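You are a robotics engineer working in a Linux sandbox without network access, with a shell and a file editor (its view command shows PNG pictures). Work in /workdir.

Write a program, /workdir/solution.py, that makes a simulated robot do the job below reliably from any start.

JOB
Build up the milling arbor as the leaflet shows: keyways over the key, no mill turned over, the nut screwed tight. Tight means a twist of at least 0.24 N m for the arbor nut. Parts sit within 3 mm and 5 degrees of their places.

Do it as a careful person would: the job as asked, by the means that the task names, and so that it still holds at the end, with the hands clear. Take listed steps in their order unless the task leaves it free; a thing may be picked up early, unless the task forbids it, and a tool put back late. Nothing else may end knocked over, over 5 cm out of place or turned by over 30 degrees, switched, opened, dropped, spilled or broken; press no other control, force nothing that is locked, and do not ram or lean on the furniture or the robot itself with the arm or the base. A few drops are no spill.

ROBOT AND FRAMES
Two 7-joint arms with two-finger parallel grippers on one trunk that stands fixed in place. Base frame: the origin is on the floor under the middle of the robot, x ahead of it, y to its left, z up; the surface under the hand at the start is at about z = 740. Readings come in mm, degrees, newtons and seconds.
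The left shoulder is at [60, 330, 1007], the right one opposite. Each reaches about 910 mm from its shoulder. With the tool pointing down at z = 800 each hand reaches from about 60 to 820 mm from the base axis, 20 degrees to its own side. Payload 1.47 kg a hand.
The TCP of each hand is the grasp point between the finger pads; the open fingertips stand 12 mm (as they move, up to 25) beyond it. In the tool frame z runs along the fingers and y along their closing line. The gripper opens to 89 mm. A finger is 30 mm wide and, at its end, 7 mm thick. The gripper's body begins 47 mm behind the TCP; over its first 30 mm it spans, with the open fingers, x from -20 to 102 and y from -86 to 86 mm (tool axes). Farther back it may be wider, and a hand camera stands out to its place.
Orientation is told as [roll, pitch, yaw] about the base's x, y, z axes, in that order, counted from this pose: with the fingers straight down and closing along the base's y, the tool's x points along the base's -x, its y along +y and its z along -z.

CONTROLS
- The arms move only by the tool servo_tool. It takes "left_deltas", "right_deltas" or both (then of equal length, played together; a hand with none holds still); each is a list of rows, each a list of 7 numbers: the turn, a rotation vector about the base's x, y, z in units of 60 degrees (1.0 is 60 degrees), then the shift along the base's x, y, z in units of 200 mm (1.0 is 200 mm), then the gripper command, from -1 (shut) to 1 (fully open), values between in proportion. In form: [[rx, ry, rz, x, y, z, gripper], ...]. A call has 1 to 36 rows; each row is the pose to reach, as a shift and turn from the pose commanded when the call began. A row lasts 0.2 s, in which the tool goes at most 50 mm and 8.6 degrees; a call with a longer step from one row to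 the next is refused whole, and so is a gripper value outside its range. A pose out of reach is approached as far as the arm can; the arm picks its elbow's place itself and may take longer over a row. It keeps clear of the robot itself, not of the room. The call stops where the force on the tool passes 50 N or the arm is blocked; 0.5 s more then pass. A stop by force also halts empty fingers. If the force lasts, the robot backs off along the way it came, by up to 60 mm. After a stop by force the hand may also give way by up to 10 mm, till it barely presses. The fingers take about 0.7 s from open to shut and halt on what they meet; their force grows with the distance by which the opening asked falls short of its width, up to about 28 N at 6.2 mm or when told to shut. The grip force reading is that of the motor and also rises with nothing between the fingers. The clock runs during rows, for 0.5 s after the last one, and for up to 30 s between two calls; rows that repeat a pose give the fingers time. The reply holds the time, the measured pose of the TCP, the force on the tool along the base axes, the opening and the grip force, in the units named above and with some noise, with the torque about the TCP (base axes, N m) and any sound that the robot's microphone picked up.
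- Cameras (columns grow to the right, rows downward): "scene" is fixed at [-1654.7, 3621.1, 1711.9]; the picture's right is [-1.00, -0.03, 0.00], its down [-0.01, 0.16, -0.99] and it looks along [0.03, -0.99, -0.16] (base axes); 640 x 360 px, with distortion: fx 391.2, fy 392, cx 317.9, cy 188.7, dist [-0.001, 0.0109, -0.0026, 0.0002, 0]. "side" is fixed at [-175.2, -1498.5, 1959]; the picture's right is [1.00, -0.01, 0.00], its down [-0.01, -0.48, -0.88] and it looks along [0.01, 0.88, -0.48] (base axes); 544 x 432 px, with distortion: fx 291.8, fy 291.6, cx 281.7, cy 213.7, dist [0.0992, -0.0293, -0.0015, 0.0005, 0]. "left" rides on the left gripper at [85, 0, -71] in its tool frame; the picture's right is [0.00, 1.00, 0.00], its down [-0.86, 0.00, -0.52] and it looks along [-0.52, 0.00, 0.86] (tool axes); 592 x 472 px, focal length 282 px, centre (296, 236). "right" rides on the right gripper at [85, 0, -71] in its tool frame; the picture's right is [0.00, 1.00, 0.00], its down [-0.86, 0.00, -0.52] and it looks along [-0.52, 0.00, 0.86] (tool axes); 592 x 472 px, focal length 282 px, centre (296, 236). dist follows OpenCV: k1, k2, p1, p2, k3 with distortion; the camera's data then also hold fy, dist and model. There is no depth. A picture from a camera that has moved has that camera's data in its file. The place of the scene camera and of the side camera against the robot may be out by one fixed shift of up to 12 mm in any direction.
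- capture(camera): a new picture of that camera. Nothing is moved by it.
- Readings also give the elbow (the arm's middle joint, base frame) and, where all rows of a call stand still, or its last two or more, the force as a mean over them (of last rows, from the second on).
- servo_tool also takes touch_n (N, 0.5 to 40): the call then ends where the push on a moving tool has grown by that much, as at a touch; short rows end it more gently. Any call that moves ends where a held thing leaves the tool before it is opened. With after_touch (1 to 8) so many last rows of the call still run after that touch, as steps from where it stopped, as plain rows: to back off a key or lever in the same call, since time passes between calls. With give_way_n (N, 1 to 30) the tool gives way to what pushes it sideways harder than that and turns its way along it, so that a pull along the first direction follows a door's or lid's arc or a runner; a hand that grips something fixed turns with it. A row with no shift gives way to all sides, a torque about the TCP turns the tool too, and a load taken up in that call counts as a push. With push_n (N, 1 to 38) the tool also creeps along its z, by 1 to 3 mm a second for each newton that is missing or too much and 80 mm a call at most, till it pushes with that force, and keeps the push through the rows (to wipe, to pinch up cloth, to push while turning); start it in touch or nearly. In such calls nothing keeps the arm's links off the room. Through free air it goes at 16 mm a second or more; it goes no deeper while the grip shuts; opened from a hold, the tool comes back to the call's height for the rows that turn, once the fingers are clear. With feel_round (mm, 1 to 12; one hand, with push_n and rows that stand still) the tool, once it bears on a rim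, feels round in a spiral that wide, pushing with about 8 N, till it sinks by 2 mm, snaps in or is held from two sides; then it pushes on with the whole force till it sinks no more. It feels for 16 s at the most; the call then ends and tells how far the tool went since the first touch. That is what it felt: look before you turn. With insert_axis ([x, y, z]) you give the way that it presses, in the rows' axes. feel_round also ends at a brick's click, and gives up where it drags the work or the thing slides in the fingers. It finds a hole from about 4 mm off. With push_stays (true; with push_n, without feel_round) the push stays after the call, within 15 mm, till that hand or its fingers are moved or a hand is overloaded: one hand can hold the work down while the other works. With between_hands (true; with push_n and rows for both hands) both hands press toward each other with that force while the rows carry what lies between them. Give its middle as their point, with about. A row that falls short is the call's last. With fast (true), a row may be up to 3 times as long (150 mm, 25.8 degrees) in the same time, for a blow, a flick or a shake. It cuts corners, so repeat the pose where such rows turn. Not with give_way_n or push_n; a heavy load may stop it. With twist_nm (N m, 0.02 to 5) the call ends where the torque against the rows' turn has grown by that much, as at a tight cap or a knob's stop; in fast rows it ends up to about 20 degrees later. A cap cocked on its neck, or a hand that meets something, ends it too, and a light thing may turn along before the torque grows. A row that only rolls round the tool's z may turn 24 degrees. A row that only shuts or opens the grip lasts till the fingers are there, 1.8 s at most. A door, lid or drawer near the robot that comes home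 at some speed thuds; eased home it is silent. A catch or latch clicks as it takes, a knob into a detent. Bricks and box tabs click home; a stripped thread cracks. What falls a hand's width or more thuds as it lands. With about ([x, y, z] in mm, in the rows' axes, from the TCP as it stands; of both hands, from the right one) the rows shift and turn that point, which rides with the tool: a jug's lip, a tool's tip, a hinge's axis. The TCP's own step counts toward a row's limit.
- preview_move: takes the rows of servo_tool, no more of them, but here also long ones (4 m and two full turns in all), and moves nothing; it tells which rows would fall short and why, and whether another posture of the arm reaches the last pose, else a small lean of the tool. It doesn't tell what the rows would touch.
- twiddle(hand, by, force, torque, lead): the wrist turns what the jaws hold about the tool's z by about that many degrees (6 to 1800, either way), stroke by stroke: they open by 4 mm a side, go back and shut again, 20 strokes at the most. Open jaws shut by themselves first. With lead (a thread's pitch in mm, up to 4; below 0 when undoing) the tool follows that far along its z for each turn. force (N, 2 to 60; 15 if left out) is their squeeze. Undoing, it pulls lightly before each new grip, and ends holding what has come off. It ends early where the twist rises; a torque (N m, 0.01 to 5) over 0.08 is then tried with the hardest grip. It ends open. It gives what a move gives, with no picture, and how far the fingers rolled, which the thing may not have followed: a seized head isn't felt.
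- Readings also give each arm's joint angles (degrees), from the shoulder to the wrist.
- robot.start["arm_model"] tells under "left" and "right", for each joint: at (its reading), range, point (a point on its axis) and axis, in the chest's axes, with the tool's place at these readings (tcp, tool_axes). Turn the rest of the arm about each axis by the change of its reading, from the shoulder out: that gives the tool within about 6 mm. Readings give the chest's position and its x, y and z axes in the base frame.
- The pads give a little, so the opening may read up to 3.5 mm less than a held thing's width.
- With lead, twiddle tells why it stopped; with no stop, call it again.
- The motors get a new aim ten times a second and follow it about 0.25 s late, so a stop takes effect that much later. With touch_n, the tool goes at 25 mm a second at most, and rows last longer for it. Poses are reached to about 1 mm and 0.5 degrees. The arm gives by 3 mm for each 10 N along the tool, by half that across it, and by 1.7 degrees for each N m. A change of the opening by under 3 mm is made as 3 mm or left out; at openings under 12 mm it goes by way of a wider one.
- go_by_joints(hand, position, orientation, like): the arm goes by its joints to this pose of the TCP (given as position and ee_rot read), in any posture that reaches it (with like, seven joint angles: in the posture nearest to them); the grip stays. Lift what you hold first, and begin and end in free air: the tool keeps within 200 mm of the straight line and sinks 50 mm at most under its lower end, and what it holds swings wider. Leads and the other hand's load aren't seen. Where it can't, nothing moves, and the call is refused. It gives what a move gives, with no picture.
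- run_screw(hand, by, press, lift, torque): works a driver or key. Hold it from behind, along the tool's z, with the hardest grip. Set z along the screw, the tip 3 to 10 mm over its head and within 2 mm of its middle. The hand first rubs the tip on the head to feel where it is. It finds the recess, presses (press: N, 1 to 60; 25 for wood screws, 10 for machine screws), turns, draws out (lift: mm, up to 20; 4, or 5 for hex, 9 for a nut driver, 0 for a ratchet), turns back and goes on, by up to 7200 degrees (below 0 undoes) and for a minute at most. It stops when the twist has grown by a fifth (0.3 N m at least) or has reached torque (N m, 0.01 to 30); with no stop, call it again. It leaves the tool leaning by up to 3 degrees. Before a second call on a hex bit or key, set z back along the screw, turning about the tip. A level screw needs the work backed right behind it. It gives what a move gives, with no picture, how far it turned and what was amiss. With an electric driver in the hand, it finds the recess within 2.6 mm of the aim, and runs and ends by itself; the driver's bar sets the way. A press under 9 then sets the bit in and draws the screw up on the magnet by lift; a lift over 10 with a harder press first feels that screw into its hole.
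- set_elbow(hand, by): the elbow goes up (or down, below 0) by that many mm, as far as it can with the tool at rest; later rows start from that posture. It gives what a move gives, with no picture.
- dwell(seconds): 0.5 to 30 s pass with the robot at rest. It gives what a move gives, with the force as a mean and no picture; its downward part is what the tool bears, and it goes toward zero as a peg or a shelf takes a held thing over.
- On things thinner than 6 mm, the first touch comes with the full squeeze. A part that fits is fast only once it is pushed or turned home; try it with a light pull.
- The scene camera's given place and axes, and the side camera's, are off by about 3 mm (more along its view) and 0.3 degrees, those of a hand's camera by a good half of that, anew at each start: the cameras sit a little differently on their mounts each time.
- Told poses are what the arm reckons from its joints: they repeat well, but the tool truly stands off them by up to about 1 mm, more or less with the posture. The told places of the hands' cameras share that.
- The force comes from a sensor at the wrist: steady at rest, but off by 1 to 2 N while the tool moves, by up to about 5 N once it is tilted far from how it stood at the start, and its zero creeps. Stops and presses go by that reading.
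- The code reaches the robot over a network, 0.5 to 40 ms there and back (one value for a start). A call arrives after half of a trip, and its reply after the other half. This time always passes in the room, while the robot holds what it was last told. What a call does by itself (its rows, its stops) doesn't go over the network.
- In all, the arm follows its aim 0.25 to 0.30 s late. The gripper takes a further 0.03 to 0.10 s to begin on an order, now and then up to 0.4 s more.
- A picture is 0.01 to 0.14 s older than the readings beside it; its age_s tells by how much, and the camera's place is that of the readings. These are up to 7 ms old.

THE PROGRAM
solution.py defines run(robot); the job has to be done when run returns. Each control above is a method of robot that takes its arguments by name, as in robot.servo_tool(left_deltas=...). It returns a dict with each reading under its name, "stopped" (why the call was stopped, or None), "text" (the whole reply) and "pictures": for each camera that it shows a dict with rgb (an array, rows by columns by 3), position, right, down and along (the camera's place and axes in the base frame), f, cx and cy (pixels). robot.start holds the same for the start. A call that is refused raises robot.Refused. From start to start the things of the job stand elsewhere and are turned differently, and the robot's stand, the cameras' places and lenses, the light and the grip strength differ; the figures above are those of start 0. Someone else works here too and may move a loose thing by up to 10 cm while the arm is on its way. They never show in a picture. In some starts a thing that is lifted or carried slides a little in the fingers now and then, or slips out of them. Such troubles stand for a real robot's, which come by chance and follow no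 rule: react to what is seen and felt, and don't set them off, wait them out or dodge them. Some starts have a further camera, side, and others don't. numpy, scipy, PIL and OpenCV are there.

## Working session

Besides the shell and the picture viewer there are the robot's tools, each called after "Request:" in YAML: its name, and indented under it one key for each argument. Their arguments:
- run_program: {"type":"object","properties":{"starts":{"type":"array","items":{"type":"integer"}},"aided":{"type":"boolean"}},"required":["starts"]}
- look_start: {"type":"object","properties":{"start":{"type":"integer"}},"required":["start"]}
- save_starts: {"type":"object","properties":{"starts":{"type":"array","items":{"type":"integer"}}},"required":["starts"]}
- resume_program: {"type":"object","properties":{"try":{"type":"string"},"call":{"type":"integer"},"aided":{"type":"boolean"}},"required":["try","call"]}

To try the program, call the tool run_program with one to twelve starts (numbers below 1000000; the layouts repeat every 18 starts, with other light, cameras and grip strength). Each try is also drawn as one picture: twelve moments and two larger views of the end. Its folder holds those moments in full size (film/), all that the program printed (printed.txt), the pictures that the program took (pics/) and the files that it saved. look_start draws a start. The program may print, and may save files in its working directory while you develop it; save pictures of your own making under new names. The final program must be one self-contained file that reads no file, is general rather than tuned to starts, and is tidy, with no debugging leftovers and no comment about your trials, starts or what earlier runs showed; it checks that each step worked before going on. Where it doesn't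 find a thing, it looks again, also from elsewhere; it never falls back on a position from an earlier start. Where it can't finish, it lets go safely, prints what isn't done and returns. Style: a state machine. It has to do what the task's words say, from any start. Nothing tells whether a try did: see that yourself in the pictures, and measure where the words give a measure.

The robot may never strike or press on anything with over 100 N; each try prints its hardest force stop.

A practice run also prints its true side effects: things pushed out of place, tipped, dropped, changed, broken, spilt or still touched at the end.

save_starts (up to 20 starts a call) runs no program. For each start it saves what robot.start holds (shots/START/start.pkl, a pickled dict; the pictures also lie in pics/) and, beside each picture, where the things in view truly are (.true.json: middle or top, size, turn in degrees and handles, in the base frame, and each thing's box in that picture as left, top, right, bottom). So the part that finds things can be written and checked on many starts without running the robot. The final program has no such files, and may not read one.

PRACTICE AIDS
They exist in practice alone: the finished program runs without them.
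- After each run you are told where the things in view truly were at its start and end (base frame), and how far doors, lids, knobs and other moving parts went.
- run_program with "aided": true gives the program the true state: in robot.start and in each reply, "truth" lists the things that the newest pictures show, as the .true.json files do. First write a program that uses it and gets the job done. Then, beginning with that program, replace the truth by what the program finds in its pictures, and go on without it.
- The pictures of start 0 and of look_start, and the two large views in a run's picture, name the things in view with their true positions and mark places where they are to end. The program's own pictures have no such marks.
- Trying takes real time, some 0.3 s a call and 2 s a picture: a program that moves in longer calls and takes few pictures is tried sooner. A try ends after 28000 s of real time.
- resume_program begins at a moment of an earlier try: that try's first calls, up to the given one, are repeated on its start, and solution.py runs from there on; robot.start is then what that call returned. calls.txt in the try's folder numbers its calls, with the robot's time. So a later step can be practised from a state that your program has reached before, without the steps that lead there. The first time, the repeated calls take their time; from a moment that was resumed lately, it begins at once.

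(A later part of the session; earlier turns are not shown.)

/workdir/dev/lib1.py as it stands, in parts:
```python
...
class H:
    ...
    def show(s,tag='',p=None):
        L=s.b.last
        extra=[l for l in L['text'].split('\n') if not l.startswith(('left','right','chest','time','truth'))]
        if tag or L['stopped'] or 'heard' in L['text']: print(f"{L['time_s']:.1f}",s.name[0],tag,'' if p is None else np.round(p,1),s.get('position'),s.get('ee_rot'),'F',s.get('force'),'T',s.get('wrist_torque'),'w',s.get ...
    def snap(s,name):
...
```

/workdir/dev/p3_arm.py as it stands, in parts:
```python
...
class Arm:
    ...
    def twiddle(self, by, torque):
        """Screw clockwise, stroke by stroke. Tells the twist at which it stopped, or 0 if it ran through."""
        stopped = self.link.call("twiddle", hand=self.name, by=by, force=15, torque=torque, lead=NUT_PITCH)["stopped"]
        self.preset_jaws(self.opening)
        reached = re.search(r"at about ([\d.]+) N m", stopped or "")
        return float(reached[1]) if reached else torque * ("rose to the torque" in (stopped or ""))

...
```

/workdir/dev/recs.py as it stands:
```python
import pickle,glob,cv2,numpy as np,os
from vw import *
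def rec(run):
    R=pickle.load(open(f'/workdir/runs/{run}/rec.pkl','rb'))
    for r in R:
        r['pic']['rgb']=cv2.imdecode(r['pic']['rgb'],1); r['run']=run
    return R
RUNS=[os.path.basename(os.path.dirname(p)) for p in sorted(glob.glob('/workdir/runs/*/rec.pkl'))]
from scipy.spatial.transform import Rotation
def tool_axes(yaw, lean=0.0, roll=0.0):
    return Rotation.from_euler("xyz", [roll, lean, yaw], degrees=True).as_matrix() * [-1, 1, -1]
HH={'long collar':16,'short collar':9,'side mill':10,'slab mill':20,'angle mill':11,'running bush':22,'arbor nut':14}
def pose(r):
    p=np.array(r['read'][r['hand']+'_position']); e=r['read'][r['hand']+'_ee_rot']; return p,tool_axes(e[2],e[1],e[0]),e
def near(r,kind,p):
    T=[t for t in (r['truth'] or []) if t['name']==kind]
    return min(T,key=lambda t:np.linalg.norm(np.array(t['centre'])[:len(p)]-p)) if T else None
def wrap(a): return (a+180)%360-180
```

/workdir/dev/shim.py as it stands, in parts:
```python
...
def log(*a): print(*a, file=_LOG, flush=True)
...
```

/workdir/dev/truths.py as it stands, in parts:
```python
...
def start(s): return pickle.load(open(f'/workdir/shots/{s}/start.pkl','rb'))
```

Request:
run_program:
  starts: [44,45,46,47,40,41]
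  aided: true

```text
start 44: the program ran to its end; ended at 906 s after 420 calls; force stops 0; side effects: none; picture: runs/016_start44/film.png
truly, at the start (base frame, mm): long collar middle [553.0, -49.0, 748.0], turned 132.0 degrees; side mill middle [617.0, -255.0, 745.0], turned 57.0 degrees; short collar middle [605.0, 199.0, 744.0], turned 38.0 degrees; slab mill middle [729.0, 30.0, 750.0], turned -88.0 degrees; short collar middle [520.0, 298.0, 744.0], turned 67.0 degrees; side mill middle [716.0, -91.0, 745.0], turned 101.0 degrees; long collar middle [653.0, -46.0, 748.0], turned -105.0 degrees; angle mill middle [500.0, 109.0, 745.0], turned -35.0 degrees; short collar middle [695.0, 153.0, 744.0], turned -137.0 degrees; running bush middle [564.0, -125.0, 751.0], turned -15.0 degrees; long collar middle [684.0, 240.0, 748.0], turned -116.0 degrees; arbor nut middle [565.0, 384.0, 747.0], turned 64.0 degrees
truly, at the end (base frame, mm): long collar middle [590.0, 50.0, 926.0], turned -90.0 degrees; side mill middle [590.0, 50.0, 855.0], turned -89.0 degrees; slab mill middle [590.0, 50.0, 831.0], turned -90.0 degrees; side mill middle [590.0, 50.0, 807.0], turned -90.0 degrees; angle mill middle [590.0, 50.0, 881.0], turned -90.0 degrees; running bush middle [590.0, 50.0, 907.0], turned -90.0 degrees; arbor nut middle [590.0, 50.0, 941.0], turned 153.0 degrees; cover nut middle [570.0, -630.0, 747.0], turned 90.0 degrees
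short collar: it is not where it was seen
side mill: the right hand lost its load
The arbor is built up and its nut is tight.

start 45: the program ran to its end; ended at 874 s after 379 calls; force stops 0; side effects: none; picture: runs/016_start45/film.png
truly, at the start (base frame, mm): long collar middle [605.0, 176.0, 748.0], turned 138.0 degrees; side mill middle [457.0, -97.0, 745.0], turned -141.0 degrees; short collar middle [638.0, 394.0, 744.0], turned -154.0 degrees; slab mill middle [747.0, -144.0, 750.0], turned -96.0 degrees; short collar middle [505.0, 115.0, 744.0], turned 60.0 degrees; side mill middle [436.0, 65.0, 745.0], turned 114.0 degrees; long collar middle [465.0, 385.0, 748.0], turned 163.0 degrees; angle mill middle [610.0, -90.0, 745.0], turned -88.0 degrees; short collar middle [664.0, 217.0, 744.0], turned 57.0 degrees; running bush middle [520.0, -297.0, 751.0], turned 85.0 degrees; long collar middle [676.0, 100.0, 748.0], turned -147.0 degrees; arbor nut middle [594.0, 288.0, 747.0], turned -39.0 degrees
truly, at the end (base frame, mm): side mill middle [590.0, 50.0, 855.0], turned -90.0 degrees; short collar middle [590.0, 50.0, 891.0], turned -91.0 degrees; slab mill middle [590.0, 50.0, 831.0], turned -91.0 degrees; side mill middle [590.0, 50.0, 807.0], turned -90.0 degrees; angle mill middle [590.0, 50.0, 881.0], turned -90.0 degrees; running bush middle [590.0, 50.0, 907.0], turned -89.0 degrees; long collar middle [590.0, 50.0, 926.0], turned -90.0 degrees; arbor nut middle [590.0, 50.0, 941.0], turned 48.0 degrees; cover nut middle [570.0, -630.0, 747.0], turned 90.0 degrees
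running bush: it is not where it was seen
The arbor is built up and its nut is tight.

start 46: the program ran to its end; ended at 1100 s after 508 calls; force stops 0; side effects: none; picture: runs/016_start46/film.png
truly, at the start (base frame, mm): long collar middle [546.0, 414.0, 748.0], turned -55.0 degrees; side mill middle [664.0, 183.0, 745.0], turned 18.0 degrees; short collar middle [633.0, 328.0, 744.0], turned 70.0 degrees; slab mill middle [632.0, -271.0, 750.0], turned -13.0 degrees; short collar middle [541.0, 311.0, 744.0], turned -18.0 degrees; side mill middle [570.0, -115.0, 745.0], turned -67.0 degrees; long collar middle [639.0, 483.0, 748.0], turned -126.0 degrees; angle mill middle [653.0, -154.0, 745.0], turned -164.0 degrees; short collar middle [682.0, 110.0, 744.0], turned 119.0 degrees; running bush middle [770.0, -149.0, 751.0], turned 3.0 degrees; long collar middle [446.0, 237.0, 748.0], turned 47.0 degrees; arbor nut middle [554.0, 207.0, 747.0], turned 7.0 degrees
truly, at the end (base frame, mm): side mill middle [590.0, 100.0, 855.0], turned -93.0 degrees; slab mill middle [590.0, 100.0, 831.0], turned -91.0 degrees; side mill middle [590.0, 100.0, 807.0], turned -91.0 degrees; long collar middle [590.0, 100.0, 926.0], turned -99.0 degrees; angle mill middle [590.0, 100.0, 881.0], turned -93.0 degrees; short collar middle [590.0, 100.0, 891.0], turned -96.0 degrees; running bush middle [590.0, 100.0, 907.0], turned -97.0 degrees; arbor nut middle [590.0, 100.0, 941.0], turned -10.0 degrees; cover nut middle [570.0, -580.0, 747.0], turned 90.0 degrees
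short collar: the left hand lost its load
long collar: the left hand lost its load
arbor nut: the left hand lost its load
The arbor is built up and its nut is tight.

start 47: the program ran to its end; ended at 1125 s after 537 calls; force stops 0; side effects: none; picture: runs/016_start47/film.png
truly, at the start (base frame, mm): long collar middle [686.0, 9.0, 748.0], turned -53.0 degrees; side mill middle [766.0, -61.0, 745.0], turned -63.0 degrees; short collar middle [587.0, 460.0, 744.0], turned 24.0 degrees; slab mill middle [629.0, -174.0, 750.0], turned -69.0 degrees; short collar middle [692.0, 351.0, 744.0], turned 123.0 degrees; side mill middle [559.0, -304.0, 745.0], turned -26.0 degrees; long collar middle [562.0, 151.0, 748.0], turned -125.0 degrees; angle mill middle [613.0, -8.0, 745.0], turned -8.0 degrees; short collar middle [600.0, 297.0, 744.0], turned 107.0 degrees; running bush middle [405.0, -88.0, 751.0], turned 160.0 degrees; long collar middle [628.0, 230.0, 748.0], turned -139.0 degrees; arbor nut middle [597.0, 370.0, 747.0], turned -88.0 degrees
truly, at the end (base frame, mm): side mill middle [640.0, 100.0, 855.0], turned -91.0 degrees; short collar middle [640.0, 100.0, 891.0], turned -90.0 degrees; slab mill middle [640.0, 100.0, 831.0], turned -92.0 degrees; side mill middle [640.0, 100.0, 807.0], turned -93.0 degrees; long collar middle [640.0, 100.0, 926.0], turned -92.0 degrees; angle mill middle [640.0, 100.0, 881.0], turned -90.0 degrees; running bush middle [640.0, 100.0, 907.0], turned -90.0 degrees; arbor nut middle [640.0, 100.0, 941.0], turned -115.0 degrees; cover nut middle [620.0, -580.0, 747.0], turned 90.0 degrees
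long collar: it does not go down the arbor
slab mill: the spot on the bench is not free
slab mill: the spot on the bench is not free
slab mill: the spot on the bench is not free
slab mill: the spot on the bench is not free
slab mill: the spot on the bench is not free
slab mill: the spot on the bench is not free
slab mill: the spot on the bench is not free
slab mill: the spot on the bench is not free
slab mill: the right hand lost its load
short collar: it does not go down the arbor
arbor nut: the left hand lost its load
The arbor is built up and its nut is tight.

start 40: the program ran to its end; ended at 870 s after 391 calls; force stops 0; side effects: none; picture: runs/016_start40/film.png
truly, at the start (base frame, mm): side mill middle [507.0, -374.0, 745.0], turned -138.0 degrees; short collar middle [634.0, -97.0, 744.0], turned 133.0 degrees; slab mill middle [676.0, -277.0, 750.0], turned 165.0 degrees; short collar middle [745.0, -158.0, 744.0], turned -116.0 degrees; side mill middle [577.0, -543.0, 745.0], turned -42.0 degrees; long collar middle [620.0, 165.0, 748.0], turned 99.0 degrees; angle mill middle [758.0, -469.0, 745.0], turned 168.0 degrees; short collar middle [511.0, 113.0, 744.0], turned 174.0 degrees; running bush middle [689.0, -347.0, 751.0], turned 55.0 degrees; long collar middle [455.0, 77.0, 748.0], turned -24.0 degrees; arbor nut middle [662.0, 44.0, 747.0], turned 27.0 degrees
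truly, at the end (base frame, mm): side mill middle [590.0, -250.0, 807.0], turned -89.0 degrees; slab mill middle [590.0, -250.0, 831.0], turned -92.0 degrees; side mill middle [590.0, -250.0, 855.0], turned -91.0 degrees; long collar middle [590.0, -250.0, 926.0], turned -93.0 degrees; angle mill middle [590.0, -250.0, 881.0], turned -93.0 degrees; running bush middle [590.0, -250.0, 907.0], turned -94.0 degrees; arbor nut middle [590.0, -250.0, 941.0], turned 147.0 degrees
The arbor is built up and its nut is tight.

start 41: the program ran to its end; ended at 971 s after 461 calls; force stops 0; side effects: none; picture: runs/016_start41/film.png
truly, at the start (base frame, mm): long collar middle [494.0, 417.0, 748.0], turned 16.0 degrees; side mill middle [519.0, 14.0, 745.0], turned 9.0 degrees; short collar middle [520.0, 135.0, 744.0], turned 82.0 degrees; slab mill middle [494.0, -213.0, 750.0], turned 81.0 degrees; short collar middle [757.0, 94.0, 744.0], turned -113.0 degrees; side mill middle [734.0, -82.0, 745.0], turned -151.0 degrees; long collar middle [703.0, 237.0, 748.0], turned -35.0 degrees; angle mill middle [489.0, -102.0, 745.0], turned -136.0 degrees; short collar middle [731.0, 163.0, 744.0], turned -49.0 degrees; running bush middle [656.0, -202.0, 751.0], turned 102.0 degrees; long collar middle [509.0, 206.0, 748.0], turned -29.0 degrees; arbor nut middle [707.0, 308.0, 747.0], turned -2.0 degrees
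truly, at the end (base frame, mm): side mill middle [640.0, 0.0, 807.0], turned -90.0 degrees; slab mill middle [640.0, 0.0, 831.0], turned -90.0 degrees; short collar middle [640.0, 0.0, 891.0], turned -90.0 degrees; side mill middle [640.0, 0.0, 855.0], turned -91.0 degrees; long collar middle [640.0, 0.0, 926.0], turned -91.0 degrees; angle mill middle [640.0, 0.0, 881.0], turned -91.0 degrees; running bush middle [640.0, 0.0, 907.0], turned -90.0 degrees; arbor nut middle [640.0, 0.0, 941.0], turned 78.0 degrees
side mill: the right hand lost its load
long collar: the left hand lost its load
long collar: it is not where it was seen
The arbor is built up and its nut is tight.
```

```bash
cd /workdir/runs; c() { sed 's/; the commanded pose[^]]*//; s/stopped in row//; s/q \[[^]]*\]//; s/servo . //; s/(\(left\|right\) hand)//' | cut -c1-${1:-230}; }; for r in 016*; do echo $r $(grep -h keyway_on $r/log.txt | awk '{printf "%s(%s) ", $6, $12}') $(grep -h twidd $r/log.txt | sed "s/.*'torque': \([0-9.]*\).*fingers rolled: /\1:/; s/', 'strokes://; s/stopped: the twist.*/ROSE/; s/stopped: it turns too hard, or the strokes slip, at about//; s/[]',]//g" | tr '\n' '|'); done; grep -A16 "STATE screw" 016_start46/log.txt | c 190; n=$(grep -n -m1 "MISHAP ferry" 016_start47/log.txt | cut -d: -f1); sed -n "$((n-11)),$((n+7))p" 016_start47/log.txt | c 190
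```

```text
016_start40 174.32(175.0,) 179.82(179.0,) 178.82(178.0,) 179.32(179.0,) 0.06:540.0 7|0.06:720.0 6|0.06:720.0 6|0.06:2.0 2 ROSE|0.32:47.0 2 ROSE|
016_start41 180.77(-180.0,) 181.02(-179.0,) 178.52(179.0,) 180.77(-179.0,) 0.06:540.0 5|0.06:720.0 6|0.06:720.0 6|0.06:11.0 2 ROSE|0.32:31.0 2 ROSE|
016_start44 180.21(-180.0,) 180.21(-179.0,) 180.96(-179.0,) 0.06:540.0 6|0.06:720.0 7|0.06:720.0 6|0.06:1.0 2 ROSE|0.32:31.0 2 ROSE|
016_start45 179.81(-180.0,) 182.81(-178.0,) 181.31(-179.0,) 0.06:540.0 5|0.06:720.0 6|0.06:720.0 6|0.06:1.0 2 ROSE|0.32:30.0 2 ROSE|
016_start46 180.61(-179.0,) 178.36(179.0,) 180.61(-179.0,) 190.11(-171.0,) 180.36(-180.0,) 0.06:540.0 4|0.06:720.0 5|0.06:720.0 7|0.06:1.0 2 ROSE|0.32:120.0 3|0.29:120.0 2|0.26:120.0 2|0.06:0.0 2 ROSE|0.32:1.0 2 ROSE|
016_start47 182.26(-178.0,) 181.76(-178.0,) 179.51(-180.0,) 0.06:540.0 6|0.06:720.0 7|0.06:720.0 6|0.06:1.0 2 ROSE|0.32:47.0 2 ROSE|
STATE screw 11 arbor nut ('bottom 942.2', array([-0.84, -0.  , 12.1 ]), '89.8')
475 860.1 twidd l {'by': 540, 'force': 15, 'torque': 0.06, 'lead': 1.5} [590.2, 101.1, 965.9] [0.6, 0.0, -23.4] F [1.6, 1.0, -0.4] w 47.6  ['fingers rolled: 540.0', 'strokes: 4']
476 865.0  [590.5, 101.3, 966.0] [-0.3, 0.2, 135.5] F [1.7, 1.0, 0.1] w 47.6  
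477 866.6  [590.9, 101.5, 965.3] [0.0, -0.2, 156.5] F [1.9, 0.9, -0.3] w 47.6  
478 912.9 twidd l {'by': 720, 'force': 15, 'torque': 0.06, 'lead': 1.5} [591.1, 101.2, 962.2] [0.6, -0.4, -23.5] F [2.1, 0.7, -0.3] w 47.6  ['fingers rolled: 720.0', 'strokes: 5']
479 917.8  [590.7, 101.3, 962.8] [-0.2, 0.1, 135.3] F [1.9, 0.9, -0.3] w 47.6  
480 919.4  [590.4, 101.2, 961.7] [0.1, -0.3, 156.5] F [2.0, 0.8, -0.2] w 47.6  
481 975.0 twidd l {'by': 720, 'force': 15, 'torque': 0.06, 'lead': 1.5} [590.8, 101.5, 958.9] [0.5, 0.2, -22.8] F [2.1, 0.8, -0.4] w 47.6  ['fingers rolled: 720.0', 'strokes: 7']
482 979.7  [591.1, 101.2, 959.3] [-0.2, 0.1, 134.5] F [2.1, 0.5, -0.7] w 47.6  
483 981.3  [590.8, 101.2, 958.8] [-0.1, 0.1, 156.7] F [2.0, 0.7, -0.5] w 47.6  
484 993.3 twidd l {'by': 720, 'force': 15, 'torque': 0.06, 'lead': 1.5} [591.0, 101.4, 958.9] [-0.1, 0.1, 144.9] F [2.0, 0.7, -0.5] w 47.6  ['fingers rolled: 1.0', 'strokes: 2', 'stopped: th
485 994.7  [590.9, 101.2, 958.8] [-0.1, 0.1, 157.0] F [2.1, 0.7, -0.8] w 47.6  
486 1014.3 twidd l {'by': 120, 'force': 15, 'torque': 0.32, 'lead': 1.5} [590.8, 100.5, 958.6] [-0.1, 0.0, 73.2] F [2.0, 0.7, -0.7] w 47.6  ['fingers rolled: 120.0', 'strokes: 3']
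487 1017.7  [590.9, 101.9, 958.0] [0.2, 0.1, 156.5] F [2.1, 0.7, -0.7] w 47.6  
488 1026.8 twidd l {'by': 120, 'force': 15, 'torque': 0.29, 'lead': 1.5} [591.2, 101.7, 958.0] [0.0, -0.1, 36.5] F [2.2, 0.7, -0.6] w 47.6  ['fingers rolled: 120.0', 'strokes: 2']
489 1031.2  [591.4, 101.0, 958.0] [0.1, 0.1, 156.7] F [2.1, 0.7, -0.8] w 47.6  
490 1041.6 twidd l {'by': 120, 'force': 15, 'torque': 0.26, 'lead': 1.5} [591.3, 102.5, 957.7] [-0.2, 0.0, 36.8] F [2.0, 1.2, -0.8] w 47.6  ['fingers rolled: 120.0', 'strokes: 2']
--
STATE screw 11 arbor nut ('bottom 934.5', array([ 0. ,  0. , 13.4]), '24.4')
499 1074.0 twidd l {'by': 540, 'force': 15, 'torque': 0.06, 'lead': 1.5} [590.8, 101.4, 962.0] [-0.3, 0.1, 156.6] F [2.2, 0.6, -0.7] w 48.1  ['fingers rolled: 0.0', 'strokes: 2', 'stopped: t
500 1075.2  [590.8, 101.4, 962.0] [-0.3, 0.1, 156.6] F [2.2, 0.7, -0.4] w 48.1  
501 1087.6 twidd l {'by': 120, 'force': 15, 'torque': 0.32, 'lead': 1.5} [591.0, 101.3, 962.0] [-0.2, 0.2, 152.3] F [2.4, 0.8, -0.6] w 48.1  ['fingers rolled: 1.0', 'strokes: 2', 'stopped: t
502 1088.7  [590.9, 101.6, 962.1] [-0.1, 0.0, 156.6] F [2.3, 0.8, -0.4] w 48.1  
503 1089.9  [590.9, 101.6, 962.1] [-0.1, 0.0, 156.5] F [2.4, 0.7, -0.4] w 45.2  
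504 1091.0  [590.2, 100.8, 986.7] [-0.1, 0.0, 156.5] F [2.2, 0.9, -0.8] w 45.2  
STATE check 11 arbor nut 
505 1096.0  [552.0, 93.6, 986.4] [0.0, -0.2, 11.8] F [2.3, 0.8, -0.8] w 88.4  
506 capture left 98
= gap_on_arbor check arbor nut -0.25 TRUE ([590.0, 100.0, 941.0], 'kw', -100.0, 'tilt', 0)
STATE finish 11 arbor nut 
STATE clear_hands 11 arbor nut 
507 1097.4  [552.3, 93.5, 1029.7] [0.0, -0.2, 11.9] F [2.0, 0.7, -0.6] w 88.4  
508 1099.7 go_by l  [380.3, 459.4, 1097.3] [0.0, -0.1, 100.1] F [2.2, 0.8, -0.4] w 88.4  
cpu 30.036976353
STATE grasp 3 slab mill 
164 292.8  [628.5, -173.5, 785.5] [0.0, 0.0, -180.0] F [0.9, 0.1, -0.3] w 56.0  
165 295.4 {'touch_n': 2} [629.4, -172.4, 762.1] [0.0, 0.0, -180.0] F [0.8, 0.1, 0.2] w 56.0  [' 10 : TOUCH']
166 296.5  [629.4, -172.4, 765.0] [0.0, 0.1, -180.0] F [1.2, 0.0, -0.2] w 56.0  
167 297.9  [629.5, -172.6, 765.1] [0.1, 0.1, -180.0] F [0.9, 0.1, -0.2] w 42.0  
168 capture right 30
= find_face grasp slab mill [ 629.23 -171.55] sc 0.972 kw -158.6 pl 1.35 lead 1.14 off [-0.02  1.44] TRUE ([629.0, -172.0, 750.0], 'kw', -159.0, 'tilt', 0)
169 299.6  [629.5, -172.4, 803.2] [0.1, 0.1, -180.0] F [0.5, 0.1, -1.9] w 42.0  
STATE ferry 3 slab mill ('bottom 778.1', array([-0.28, -0.  ,  5.1 ]), '21.4')
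170 301.4  [530.0, -90.0, 799.1] [-0.3, -0.4, -180.0] F [0.9, 0.0, -1.7] w 42.0  
171 304.1 {'touch_n': 3} [530.8, -89.9, 773.6] [-0.3, -0.3, -180.0] F [1.3, 0.1, -0.2] w 42.0  [' 11 : TOUCH']
MISHAP ferry slab mill the spot on the bench is not free [530.8 -89.9 773.6] bottom 748.5
STATE recover 3 slab mill ('bottom 748.5', array([-0.28, -0.  ,  5.1 ]), '21.4')
172 305.7  [529.8, -89.9, 802.9] [0.0, 0.0, 180.0] F [0.9, 0.0, -1.8] w 42.0  
STATE ferry 3 slab mill ('bottom 777.8', array([-0.28, -0.  ,  5.1 ]), '21.4')
173 307.3  [470.0, -30.2, 799.8] [0.0, 0.0, -180.0] F [1.2, 0.1, -1.8] w 42.0  
174 310.0 {'touch_n': 3} [470.3, -30.3, 773.3] [-0.1, 0.0, 180.0] F [1.1, 0.0, -0.5] w 42.0  [' 11 : TOUCH']
MISHAP ferry slab mill the spot on the bench is not free [470.3 -30.3 773.3] bottom 748.2
STATE recover 3 slab mill ('bottom 748.2', array([-0.28, -0.  ,  5.1 ]), '21.4')
```

```bash
cd /workdir && python dev/st1.py 016 2>/dev/null || (cd dev && python st1.py 016); cat > solution.py <<'E'
import numpy as np
def run(robot):
    H='left'
    def truth():
        T=robot.capture(camera=H)['truth']
        return [(t['name'][:5],t['yaw'],t['tilt']) for t in sorted(T,key=lambda t:t['centre'][2]) if t['centre'][2]>885 and t['name']!='leaflet']
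    def mv(d,a,g,n=1,hold=2,**k):
        rows=[[0,0,a*s/n/60,*(np.array(d)*s/n/200),g] for s in list(range(1,n+1))+[n]*hold]
        r=robot.servo_tool(**{H+'_deltas':[[float(v) for v in x] for x in rows]},**k); print(d,a,g,k,r[H+'_position'],r[H+'_ee_rot'][2],r[H+'_force'],r[H+'_wrist_torque'],r[H+'_gripper_width'],r[H+'_finger_force'],(r['stopped'] or '')[:70]); return r
    print(truth())
    mv((0,0,0),0,-1,3)
    for tw in (0.2,0.25,0.3,0.35):
        mv((0,0,0),-60,-1,20,0,twist_nm=tw); print(truth())
        mv((0,0,0),0,0.1,3); mv((0,0,0),0,-1,3)
E
```

```text
68 caught 18 key 2
start40 0 r [ 0.2 -0.7] [931.8, 930.9, 931.0, 930.9] [] [-0.5  0.6] 
start40 1 r [0.6 0.3] [930.6] [] [-0.6 -0.6] 
start40 3 r [-0.4  0.7] [930.6] [] [-0.  -0.1] 
start40 5 r [-0.1 -0.7] [930.6, 924.4] [] [-0.2 -0. ] 
start40 7 r [-0.2 -0.3] [931.0, 930.8] [] [-1.5  0.5] 
start40 8 r [0.8 0.9] [930.7] [] [ 0.5 -0.5] 
start44 4 l [-0.6 -0.8] [931.5] [] [0.5 0.3] 
start44 9 l [-0.   0.2] [924.6] [] [3.  1.1] 
start45 0 l [0.3 0.6] [924.1] [] [-2.7 -1.3] 
start45 7 l [-0.4  0.2] [931.1] [] [-0.3 -0.1] 
start46 0 l [-0.1 -0.4] [931.2] [] [-0.1  0.4] 
start46 3 l [0.7 0.2] [930.3] [] [-0.5 -0.7] 
start46 6 l [ 0.2 -0.1] [931.4, 930.5, 926.1, 925.1] [] [ 0.2 -0.6] 
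start46 10 l [-0.4  0.6] [931.3] [] [ 1.5 -0.7] 
start47 0 l [-0.3  0.1] [] [884.3, 884.6, 884.1] [-0.1 -0.2] FAIL
start47 4 l [-0.6  0.3] [931.0, 930.7, 931.3, 930.1] [884.3, 885.3, 885.3] [-0.6 -1.3] FAIL
start47 5 l [0.2 0.9] [924.6] [] [-0.9 -1.5] 
start47 6 l [ 0.3 -0.3] [930.4] [] [ 0.9 -0.9] 
start47 10 l [0.1 0.1] [931.7, 931.2] [] [-0.   0.4] 
free [-0.066  0.018] [0.35191476 0.36314735]
caught [0.03333333 0.09444444] [0.41096093 0.524375  ]
```

Request:
resume_program:
  try: "016_start46"
  call: 485
  aided: true

```text
start 46: the program ran to its end; ended at 1023 s after 18 calls; force stops 0; side effects: ga nut is still touched; picture: runs/017_start46/film.png
truly, at the start (base frame, mm): long collar middle [546.0, 414.0, 748.0], turned -55.0 degrees; side mill middle [664.0, 183.0, 745.0], turned 18.0 degrees; short collar middle [633.0, 328.0, 744.0], turned 70.0 degrees; slab mill middle [632.0, -271.0, 750.0], turned -13.0 degrees; short collar middle [541.0, 311.0, 744.0], turned -18.0 degrees; side mill middle [570.0, -115.0, 745.0], turned -67.0 degrees; long collar middle [639.0, 483.0, 748.0], turned -126.0 degrees; angle mill middle [653.0, -154.0, 745.0], turned -164.0 degrees; short collar middle [682.0, 110.0, 744.0], turned 119.0 degrees; running bush middle [770.0, -149.0, 751.0], turned 3.0 degrees; long collar middle [446.0, 237.0, 748.0], turned 47.0 degrees; arbor nut middle [554.0, 207.0, 747.0], turned 7.0 degrees
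truly, at the end (base frame, mm): side mill middle [590.0, 100.0, 855.0], turned -93.0 degrees; slab mill middle [590.0, 100.0, 831.0], turned -91.0 degrees; side mill middle [590.0, 100.0, 807.0], turned -91.0 degrees; long collar middle [590.0, 100.0, 926.0], turned -96.0 degrees; angle mill middle [590.0, 100.0, 881.0], turned -93.0 degrees; running bush middle [590.0, 100.0, 907.0], turned -95.0 degrees; arbor nut middle [590.0, 100.0, 941.0], turned -2.0 degrees; leaflet middle [868.0, 123.0, 873.0], turned -99.0 degrees; cover nut middle [570.0, -580.0, 747.0], turned 90.0 degrees
[('short', -90.0, 0), ('runni', -89.0, 0), ('long ', -90.0, 0), ('arbor', 45.0, 0)]
(0, 0, 0) 0 -1 {} [590.8, 101.3, 958.9] 157.0 [2.2, 1.4, -0.3] [-0.1, 0.26, 0.01] 32.0 27.9 
(0, 0, 0) -60 -1 {'twist_nm': 0.2} [590.8, 101.4, 958.7] 122.0 [1.9, 1.0, -0.4] [-0.19, 0.33, -0.07] 32.0 28.2 stopped in row 13 (left hand): the torque grew by the amount asked; th
[('short', -92.0, 0), ('runni', -92.0, 0), ('long ', -93.0, 0), ('arbor', 10.0, 0)]
(0, 0, 0) 0 0.1 {} [590.8, 101.3, 958.7] 122.1 [2.0, 0.8, -0.5] [-0.13, 0.28, 0.0] 48.9 0.1 
(0, 0, 0) 0 -1 {} [590.8, 101.4, 958.8] 122.1 [1.8, 0.8, -0.4] [-0.09, 0.25, 0.01] 32.0 28.0 
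(0, 0, 0) -60 -1 {'twist_nm': 0.25} [590.8, 101.4, 958.7] 116.4 [3.2, 0.6, -0.5] [-0.12, 0.31, -0.14] 32.0 27.9 stopped in row 3 (left hand): the torque grew by the amount asked; the
[('short', -92.0, 0), ('runni', -92.0, 0), ('long ', -93.0, 0), ('arbor', 4.0, 0)]
(0, 0, 0) 0 0.1 {} [590.8, 101.4, 958.7] 116.4 [2.0, 0.7, -0.4] [-0.11, 0.28, 0.0] 48.9 0.1 
(0, 0, 0) 0 -1 {} [590.8, 101.4, 958.8] 116.5 [3.2, 0.5, -0.4] [-0.21, 0.52, 0.03] 32.0 28.0 
(0, 0, 0) -60 -1 {'twist_nm': 0.3} [590.8, 101.8, 958.8] 98.9 [3.1, 0.6, -0.6] [-0.12, 0.54, -0.05] 31.7 28.6 stopped in row 7 (left hand): the torque grew by the amount asked; the
[('short', -94.0, 0), ('runni', -94.0, 0), ('long ', -95.0, 0), ('arbor', -1.0, 0)]
(0, 0, 0) 0 0.1 {} [590.8, 101.8, 958.8] 99.5 [2.0, 0.6, -0.5] [-0.11, 0.29, 0.0] 48.4 0.1 
(0, 0, 0) 0 -1 {} [590.8, 101.8, 958.9] 99.5 [2.9, 0.6, -0.4] [-0.16, 0.57, 0.0] 31.7 27.5 
(0, 0, 0) -60 -1 {'twist_nm': 0.35} [590.7, 102.3, 958.7] 83.8 [2.6, 0.7, -0.4] [-0.04, 0.45, -0.1] 31.7 28.0 stopped in row 6 (left hand): the torque grew by the amount asked; the
[('short', -94.0, 0), ('runni', -95.0, 0), ('long ', -96.0, 0), ('arbor', -2.0, 0)]
(0, 0, 0) 0 0.1 {} [590.7, 102.3, 958.7] 84.3 [2.3, 0.8, -0.7] [-0.13, 0.33, 0.0] 48.4 0.0 
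(0, 0, 0) 0 -1 {} [590.7, 102.3, 958.7] 84.3 [3.7, 0.1, -0.6] [-0.17, 0.31, -0.02] 31.7 27.6
```

```bash
cd /workdir && grep -n "torque': 0.32" runs/016*/log.txt | cut -c1-60; cat > solution.py <<'E'
import numpy as np
def run(robot):
    H='left' if robot.start['left_position'][2]<1000 else 'right'
    def truth():
        T=robot.capture(camera=H)['truth']
        return [(t['name'][:5],t['yaw']) for t in sorted(T,key=lambda t:t['centre'][2]) if t['centre'][2]>885 and t['name']!='leaflet']
    t=[robot.start['time_s']]
    def tw(force=60,**k):
        r=robot.twiddle(hand=H,force=force,lead=1.5,**k); print(k,'%.0fs'%(r['time_s']-t[0]),r['fingers rolled'],r['strokes'],r['stopped'],r[H+'_position'],truth()); t[0]=r['time_s']; return r
    print(truth())
    tw(by=70,torque=0.34)
    tw(by=12,torque=0.31)
    tw(by=12,torque=0.31)
    tw(by=12,torque=0.28)
E
```

```text
runs/016_start40/log.txt:573:384 857.8 twidd r {'by': 120, '
runs/016_start41/log.txt:671:454 958.2 twidd l {'by': 120, '
runs/016_start44/log.txt:616:413 894.3 twidd l {'by': 120, '
runs/016_start45/log.txt:557:372 861.5 twidd l {'by': 120, '
runs/016_start46/log.txt:719:486 1014.3 twidd l {'by': 120, 
runs/016_start46/log.txt:737:501 1087.6 twidd l {'by': 120, 
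runs/016_start47/log.txt:790:530 1113.2 twidd l {'by': 120, 
```

Request:
resume_program:
  try: "016_start46"
  call: 485
  aided: true

```text
start 46: the program ran to its end; ended at 1044 s after 9 calls; force stops 0; side effects: none; picture: runs/018_start46/film.png
truly, at the start (base frame, mm): long collar middle [546.0, 414.0, 748.0], turned -55.0 degrees; side mill middle [664.0, 183.0, 745.0], turned 18.0 degrees; short collar middle [633.0, 328.0, 744.0], turned 70.0 degrees; slab mill middle [632.0, -271.0, 750.0], turned -13.0 degrees; short collar middle [541.0, 311.0, 744.0], turned -18.0 degrees; side mill middle [570.0, -115.0, 745.0], turned -67.0 degrees; long collar middle [639.0, 483.0, 748.0], turned -126.0 degrees; angle mill middle [653.0, -154.0, 745.0], turned -164.0 degrees; short collar middle [682.0, 110.0, 744.0], turned 119.0 degrees; running bush middle [770.0, -149.0, 751.0], turned 3.0 degrees; long collar middle [446.0, 237.0, 748.0], turned 47.0 degrees; arbor nut middle [554.0, 207.0, 747.0], turned 7.0 degrees
truly, at the end (base frame, mm): side mill middle [590.0, 100.0, 855.0], turned -92.0 degrees; slab mill middle [590.0, 100.0, 831.0], turned -91.0 degrees; side mill middle [590.0, 100.0, 807.0], turned -91.0 degrees; long collar middle [590.0, 100.0, 926.0], turned -95.0 degrees; angle mill middle [590.0, 100.0, 881.0], turned -92.0 degrees; running bush middle [590.0, 100.0, 907.0], turned -94.0 degrees; arbor nut middle [590.0, 100.0, 941.0], turned -5.0 degrees; leaflet middle [868.0, 123.0, 873.0], turned -99.0 degrees; cover nut middle [570.0, -580.0, 747.0], turned 90.0 degrees
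[('runni', -89.0), ('long ', -90.0), ('arbor', 45.0)]
{'by': 70, 'torque': 0.34} 8s 70.0 2 None [590.7, 101.4, 958.7] [('runni', -93.0), ('long ', -93.0), ('arbor', -2.0)]
{'by': 12, 'torque': 0.31} 13s 0.0 2 the twist at the wrist rose to the torque asked for [590.9, 101.6, 958.9] [('runni', -93.0), ('long ', -94.0), ('arbor', -3.0)]
{'by': 12, 'torque': 0.31} 14s 12.0 2 None [591.0, 101.8, 958.8] [('runni', -94.0), ('long ', -95.0), ('arbor', -5.0)]
{'by': 12, 'torque': 0.28} 13s 0.0 2 the twist at the wrist rose to the torque asked for [591.2, 101.9, 958.7] [('runni', -94.0), ('long ', -95.0), ('arbor', -5.0)]
```

```bash
cd /workdir/runs && c() { sed 's/; the commanded pose[^]]*//; s/stopped in row//; s/q \[[^]]*\]//; s/servo . //; s/(\(left\|right\) hand)//' | cut -c1-${1:-230}; }; f=016_start47/log.txt; for n in $(grep -n "MISHAP thread" $f | cut -d: -f1); do sed -n "$((n-45)),$((n))p" $f | grep "find_face [gc]" | c; sed -n "$((n-45)),$((n))p" $f | grep -A13 "STATE thread" | c 130;  sed -n "$((n)),$((n+30))p" $f | grep "find_face\|TOUCH" | head -2 | c; done; grep "square_up\|gauge_tip" $f
```

```text
= find_face grasp long collar [628.32 229.27] sc 0.976 kw 126.0 pl 0.79 lead 0.15 off [-0.11  0.07] TRUE ([628.0, 230.0, 748.0], 'kw', 131.0, 'tilt', 0)
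= find_face carry long collar [639.71  98.69] sc 0.977 kw -173.8 pl 0.84 lead 0.25 off [-0.21  0.3 ] TRUE ([640.0, 100.0, 962.0], 'kw', -176.0, 'tilt', 1)
STATE thread 0 long collar ('bottom 936.1', array([ 0.2,  0. , 10.3]), '236.3')
47 73.0 {'touch_n': 11} [640.2, 98.6, 949.0] [0.2, 0.0, -56.5] F [-0.1, -0.2, -1.0] w 26.7  
48 76.9 {'touch_n': 11} [640.5, 98.5, 910.6] [0.2, 0.0, -56.6] F [0.5, -0.5, -0.9] w 26.7  [' 17 : TOUCH']
49 78.3  [640.7, 98.4, 910.8] [0.2, 0.0, -53.0] F [0.3, 0.0, -2.3] w 26.7  
50 79.7 {'touch_n': 11} [640.7, 98.4, 910.9] [0.1, 0.0, -52.6] F [0.4, -0.3, -0.7] w 26.7  [' 4 : TOUCH']
51 81.3  [640.6, 98.4, 911.6] [0.1, 0.0, -60.4] F [-0.2, -0.3, -0.5] w 26.7  
52 82.6 {'touch_n': 11} [640.6, 98.0, 910.4] [0.1, 0.0, -60.4] F [1.3, -1.2, -2.4] w 26.7  [' 4 : TOUCH']
53 84.4  [640.6, 98.2, 912.1] [0.1, 0.2, -48.4] F [0.2, -0.1, 0.1] w 26.7  
54 85.8 {'touch_n': 11} [640.6, 98.2, 912.1] [0.1, 0.1, -48.1] F [0.7, -0.4, -0.3] w 26.7  [' 5 : TOUCH']
55 87.8  [640.4, 98.0, 912.5] [-0.2, 0.2, -64.4] F [-2.8, 0.2, -0.1] w 26.7  
56 89.3 {'touch_n': 11} [640.5, 97.8, 912.2] [0.0, 0.2, -64.4] F [0.1, -0.3, -0.7] w 26.7  [' 5 : TOUCH']
57 91.4  [640.7, 98.3, 913.1] [-0.1, 0.2, -44.6] F [0.5, 0.3, -0.1] w 26.7  
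58 92.8 {'touch_n': 11} [640.7, 98.3, 913.1] [-0.1, 0.1, -44.4] F [0.5, -0.1, -0.4] w 26.7  [' 4 : TOUCH']
59 95.2  [640.5, 97.8, 913.4] [-0.4, 0.2, -68.2] F [-3.2, 0.6, -0.1] w 26.7  
72 117.5 {'touch_n': 3} [530.7, 60.2, 765.9] [0.1, 0.0, -120.2] F [0.4, -0.1, -0.7] w 26.7  [' 14 : TOUCH']
= find_face inspect long collar [531.27  61.26] sc 0.966 kw 120.1 pl 0.93 lead 0.59 off [0.45 0.9 ] TRUE ([531.0, 62.0, 748.0], 'kw', 117.0, 'tilt', 0)
= find_face grasp short collar [691.76 350.16] sc 0.965 kw 30.1 pl 0.70 lead 0.14 off [-0.29 -0.35] TRUE ([692.0, 351.0, 745.0], 'kw', 33.0, 'tilt', 0)
= find_face carry short collar [639.93  98.51] sc 0.981 kw -176.6 pl 0.66 lead 0.31 off [-0.2 -0.5] TRUE ([640.0, 99.0, 958.0], 'kw', -178.0, 'tilt', 1)
STATE thread 4 short collar ('bottom 935.2', array([ 0.08,  0.  , 17.1 ]), '170.0')
254 454.5 {'touch_n': 11} [640.8, 99.5, 957.1] [0.0, 0.1, 9.8] F [0.8, -1.2, -0.9] w 26.7  [' 10 : TOUCH']
255 455.6  [641.4, 98.8, 958.3] [0.0, 0.0, 9.8] F [0.0, -0.9, -0.5] w 26.7  
256 457.7 {'touch_n': 11} [641.0, 99.4, 956.8] [0.0, 0.0, 9.8] F [-0.1, -1.0, -0.8] w 26.7  [' 7 : TOUCH']
257 458.8  [641.3, 98.5, 958.1] [0.1, 0.0, 9.8] F [-0.7, 0.5, 0.2] w 26.7  
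258 460.8 {'touch_n': 11} [641.2, 99.2, 957.4] [0.2, -0.2, 9.8] F [-0.1, 0.0, -0.6] w 26.7  [' 7 : TOUCH']
259 461.9  [641.2, 99.2, 957.6] [0.2, -0.2, 9.8] F [-0.1, -0.5, -0.5] w 26.7  
260 464.0 {'touch_n': 11} [641.1, 99.4, 956.2] [0.2, -0.1, 9.8] F [-0.2, -0.6, -0.7] w 26.7  [' 8 : TOUCH']
261 465.2  [641.5, 99.5, 956.7] [0.2, -0.2, 9.8] F [0.3, -0.7, -0.5] w 26.7  
262 467.3 {'touch_n': 11} [641.4, 99.5, 956.6] [0.1, -0.4, 9.8] F [-3.0, 1.4, 9.4] w 26.7  
263 471.3 {'touch_n': 11} [640.7, 99.4, 909.6] [0.3, -0.1, 9.7] F [-2.5, 0.4, 0.9] w 26.7  [' 17 : TOUCH']
264 472.8  [640.9, 99.6, 909.9] [0.2, -0.4, 13.7] F [1.3, -0.5, 0.4] w 26.7  
265 474.3 {'touch_n': 11} [640.9, 99.6, 910.0] [0.2, -0.4, 13.9] F [0.8, -0.7, -0.1] w 26.7  [' 5 : TOUCH']
266 475.8  [640.9, 99.3, 910.0] [0.2, -0.4, 5.7] F [-1.9, 0.2, -1.7] w 26.7  
281 503.8 {'touch_n': 3} [529.9, 59.7, 765.6] [-0.1, -0.1, 19.8] F [0.6, -0.6, -0.3] w 26.7  [' 14 : TOUCH']
= find_face inspect short collar [528.26  58.53] sc 0.975 kw -170.3 pl 0.75 lead 0.30 off [-1.61 -1.12] TRUE ([528.0, 60.0, 744.0], 'kw', -172.0, 'tilt', 0)
= gauge_tip gauge [639.97  98.84] [-1.49 -0.33 -0.16] 0.5964276
= square_up gauge Arbor(xy=array([638.76,  98.03]), key=179.75914643453183)
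```

```bash
cd /workdir/dev && cat > st2.py <<'E'
import re,glob,sys,numpy as np
from recs import wrap
D={}
for f in sorted(sum([glob.glob(f'/workdir/runs/{p}*/log.txt') for p in sys.argv[1:]],[])):
    last=None
    for l in open(f):
        m=re.match(r'= find_face (\w+) (\w+ \w+) \[(.*?)\] sc (\S+) kw (\S+) pl (\S+) lead (\S+) .*TRUE \((\[.*?\]), .kw., (\S+),',l)
        if not m: continue
        st,k=m[1],m[2]; xy=np.array(m[3].split(),float); t=np.array(eval(m[8])); e=wrap(float(m[5])-float(m[9]))
        row=(e,float(m[6]),float(m[7]),np.linalg.norm(xy-t[:2]),float(m[5]),float(m[9]))
        if st=='inspect' : D.setdefault((k,'I'),[]).append(row) if row[3]<8 else D.setdefault(('absent','I'),[]).append(row); last=row
        if st=='grasp':
            D.setdefault((k,'G'),[]).append(row)
            w=last[2]/(last[2]+row[2]) if k!='arbor nut' else 0
            D.setdefault((k,'mix'),[]).append((e+w*wrap(last[4]-row[4]),1,1,0,0,wrap(last[5]-row[5])))
        if st=='carry': D.setdefault((k,'C'),[]).append(row)
for k in sorted(D):
    A=np.array(D[k]); print(k,len(A),'kw rms %.1f max %.1f'%(np.sqrt((A[:,0]**2).mean()),np.abs(A[:,0]).max()), 'pl %.2f..%.2f lead>%.2f xy<%.1f'%(A[:,1].min(),A[:,1].max(),A[:,2].min(),A[:,3].max()) if k[1]!='mix' else 'turned %.0f'%np.abs(A[:,5]).max())
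E
python st2.py 011 012 016
```

```text
('absent', 'I') 7 kw rms 107.9 max 153.5 pl 0.26..0.35 lead>0.00 xy<95.4
('angle mill', 'C') 20 kw rms 6.2 max 27.4 pl 0.63..0.94 lead>0.03 xy<1.4
('angle mill', 'G') 24 kw rms 0.7 max 1.9 pl 0.73..1.13 lead>0.07 xy<1.8
('angle mill', 'I') 27 kw rms 24.6 max 127.9 pl 0.63..1.05 lead>0.08 xy<2.2
('angle mill', 'mix') 24 kw rms 13.7 max 67.3 turned 1
('arbor nut', 'C') 19 kw rms 105.1 max 169.0 pl 0.65..0.84 lead>inf xy<1.6
('arbor nut', 'G') 22 kw rms 114.7 max 177.0 pl 0.82..1.17 lead>inf xy<1.5
('arbor nut', 'I') 22 kw rms 114.9 max 178.0 pl 0.74..1.38 lead>inf xy<1.3
('arbor nut', 'mix') 22 kw rms 114.7 max 177.0 turned 1
('long collar', 'C') 59 kw rms 3.1 max 18.3 pl 0.69..1.15 lead>0.10 xy<3.2
('long collar', 'G') 68 kw rms 1.4 max 5.0 pl 0.77..1.23 lead>0.05 xy<1.6
('long collar', 'I') 76 kw rms 1.4 max 5.9 pl 0.74..1.22 lead>0.12 xy<1.7
('long collar', 'mix') 68 kw rms 1.1 max 3.5 turned 1
('running bush', 'C') 19 kw rms 1.1 max 2.1 pl 0.78..1.15 lead>0.39 xy<2.2
('running bush', 'G') 24 kw rms 1.1 max 2.6 pl 0.86..1.26 lead>0.30 xy<3.0
('running bush', 'I') 26 kw rms 0.9 max 2.1 pl 0.79..1.33 lead>0.29 xy<2.0
('running bush', 'mix') 24 kw rms 0.9 max 1.6 turned 1
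('short collar', 'C') 59 kw rms 2.1 max 4.8 pl 0.65..1.12 lead>0.01 xy<3.7
('short collar', 'G') 70 kw rms 1.5 max 4.5 pl 0.63..1.11 lead>0.09 xy<1.9
('short collar', 'I') 74 kw rms 1.2 max 3.7 pl 0.71..1.10 lead>0.10 xy<2.4
('short collar', 'mix') 70 kw rms 1.0 max 2.1 turned 1
('side mill', 'C') 38 kw rms 0.9 max 2.1 pl 0.60..0.99 lead>0.06 xy<4.5
('side mill', 'G') 48 kw rms 0.6 max 1.5 pl 0.75..1.36 lead>0.21 xy<3.4
('side mill', 'I') 53 kw rms 0.5 max 1.8 pl 0.71..1.27 lead>0.25 xy<3.3
('side mill', 'mix') 48 kw rms 0.5 max 1.0 turned 1
('slab mill', 'C') 19 kw rms 0.8 max 1.5 pl 0.71..1.12 lead>0.53 xy<2.1
('slab mill', 'G') 25 kw rms 0.5 max 0.9 pl 0.87..1.42 lead>0.47 xy<3.4
('slab mill', 'I') 29 kw rms 0.7 max 1.6 pl 0.77..1.44 lead>0.47 xy<2.7
('slab mill', 'mix') 25 kw rms 0.5 max 1.1 turned 0
```

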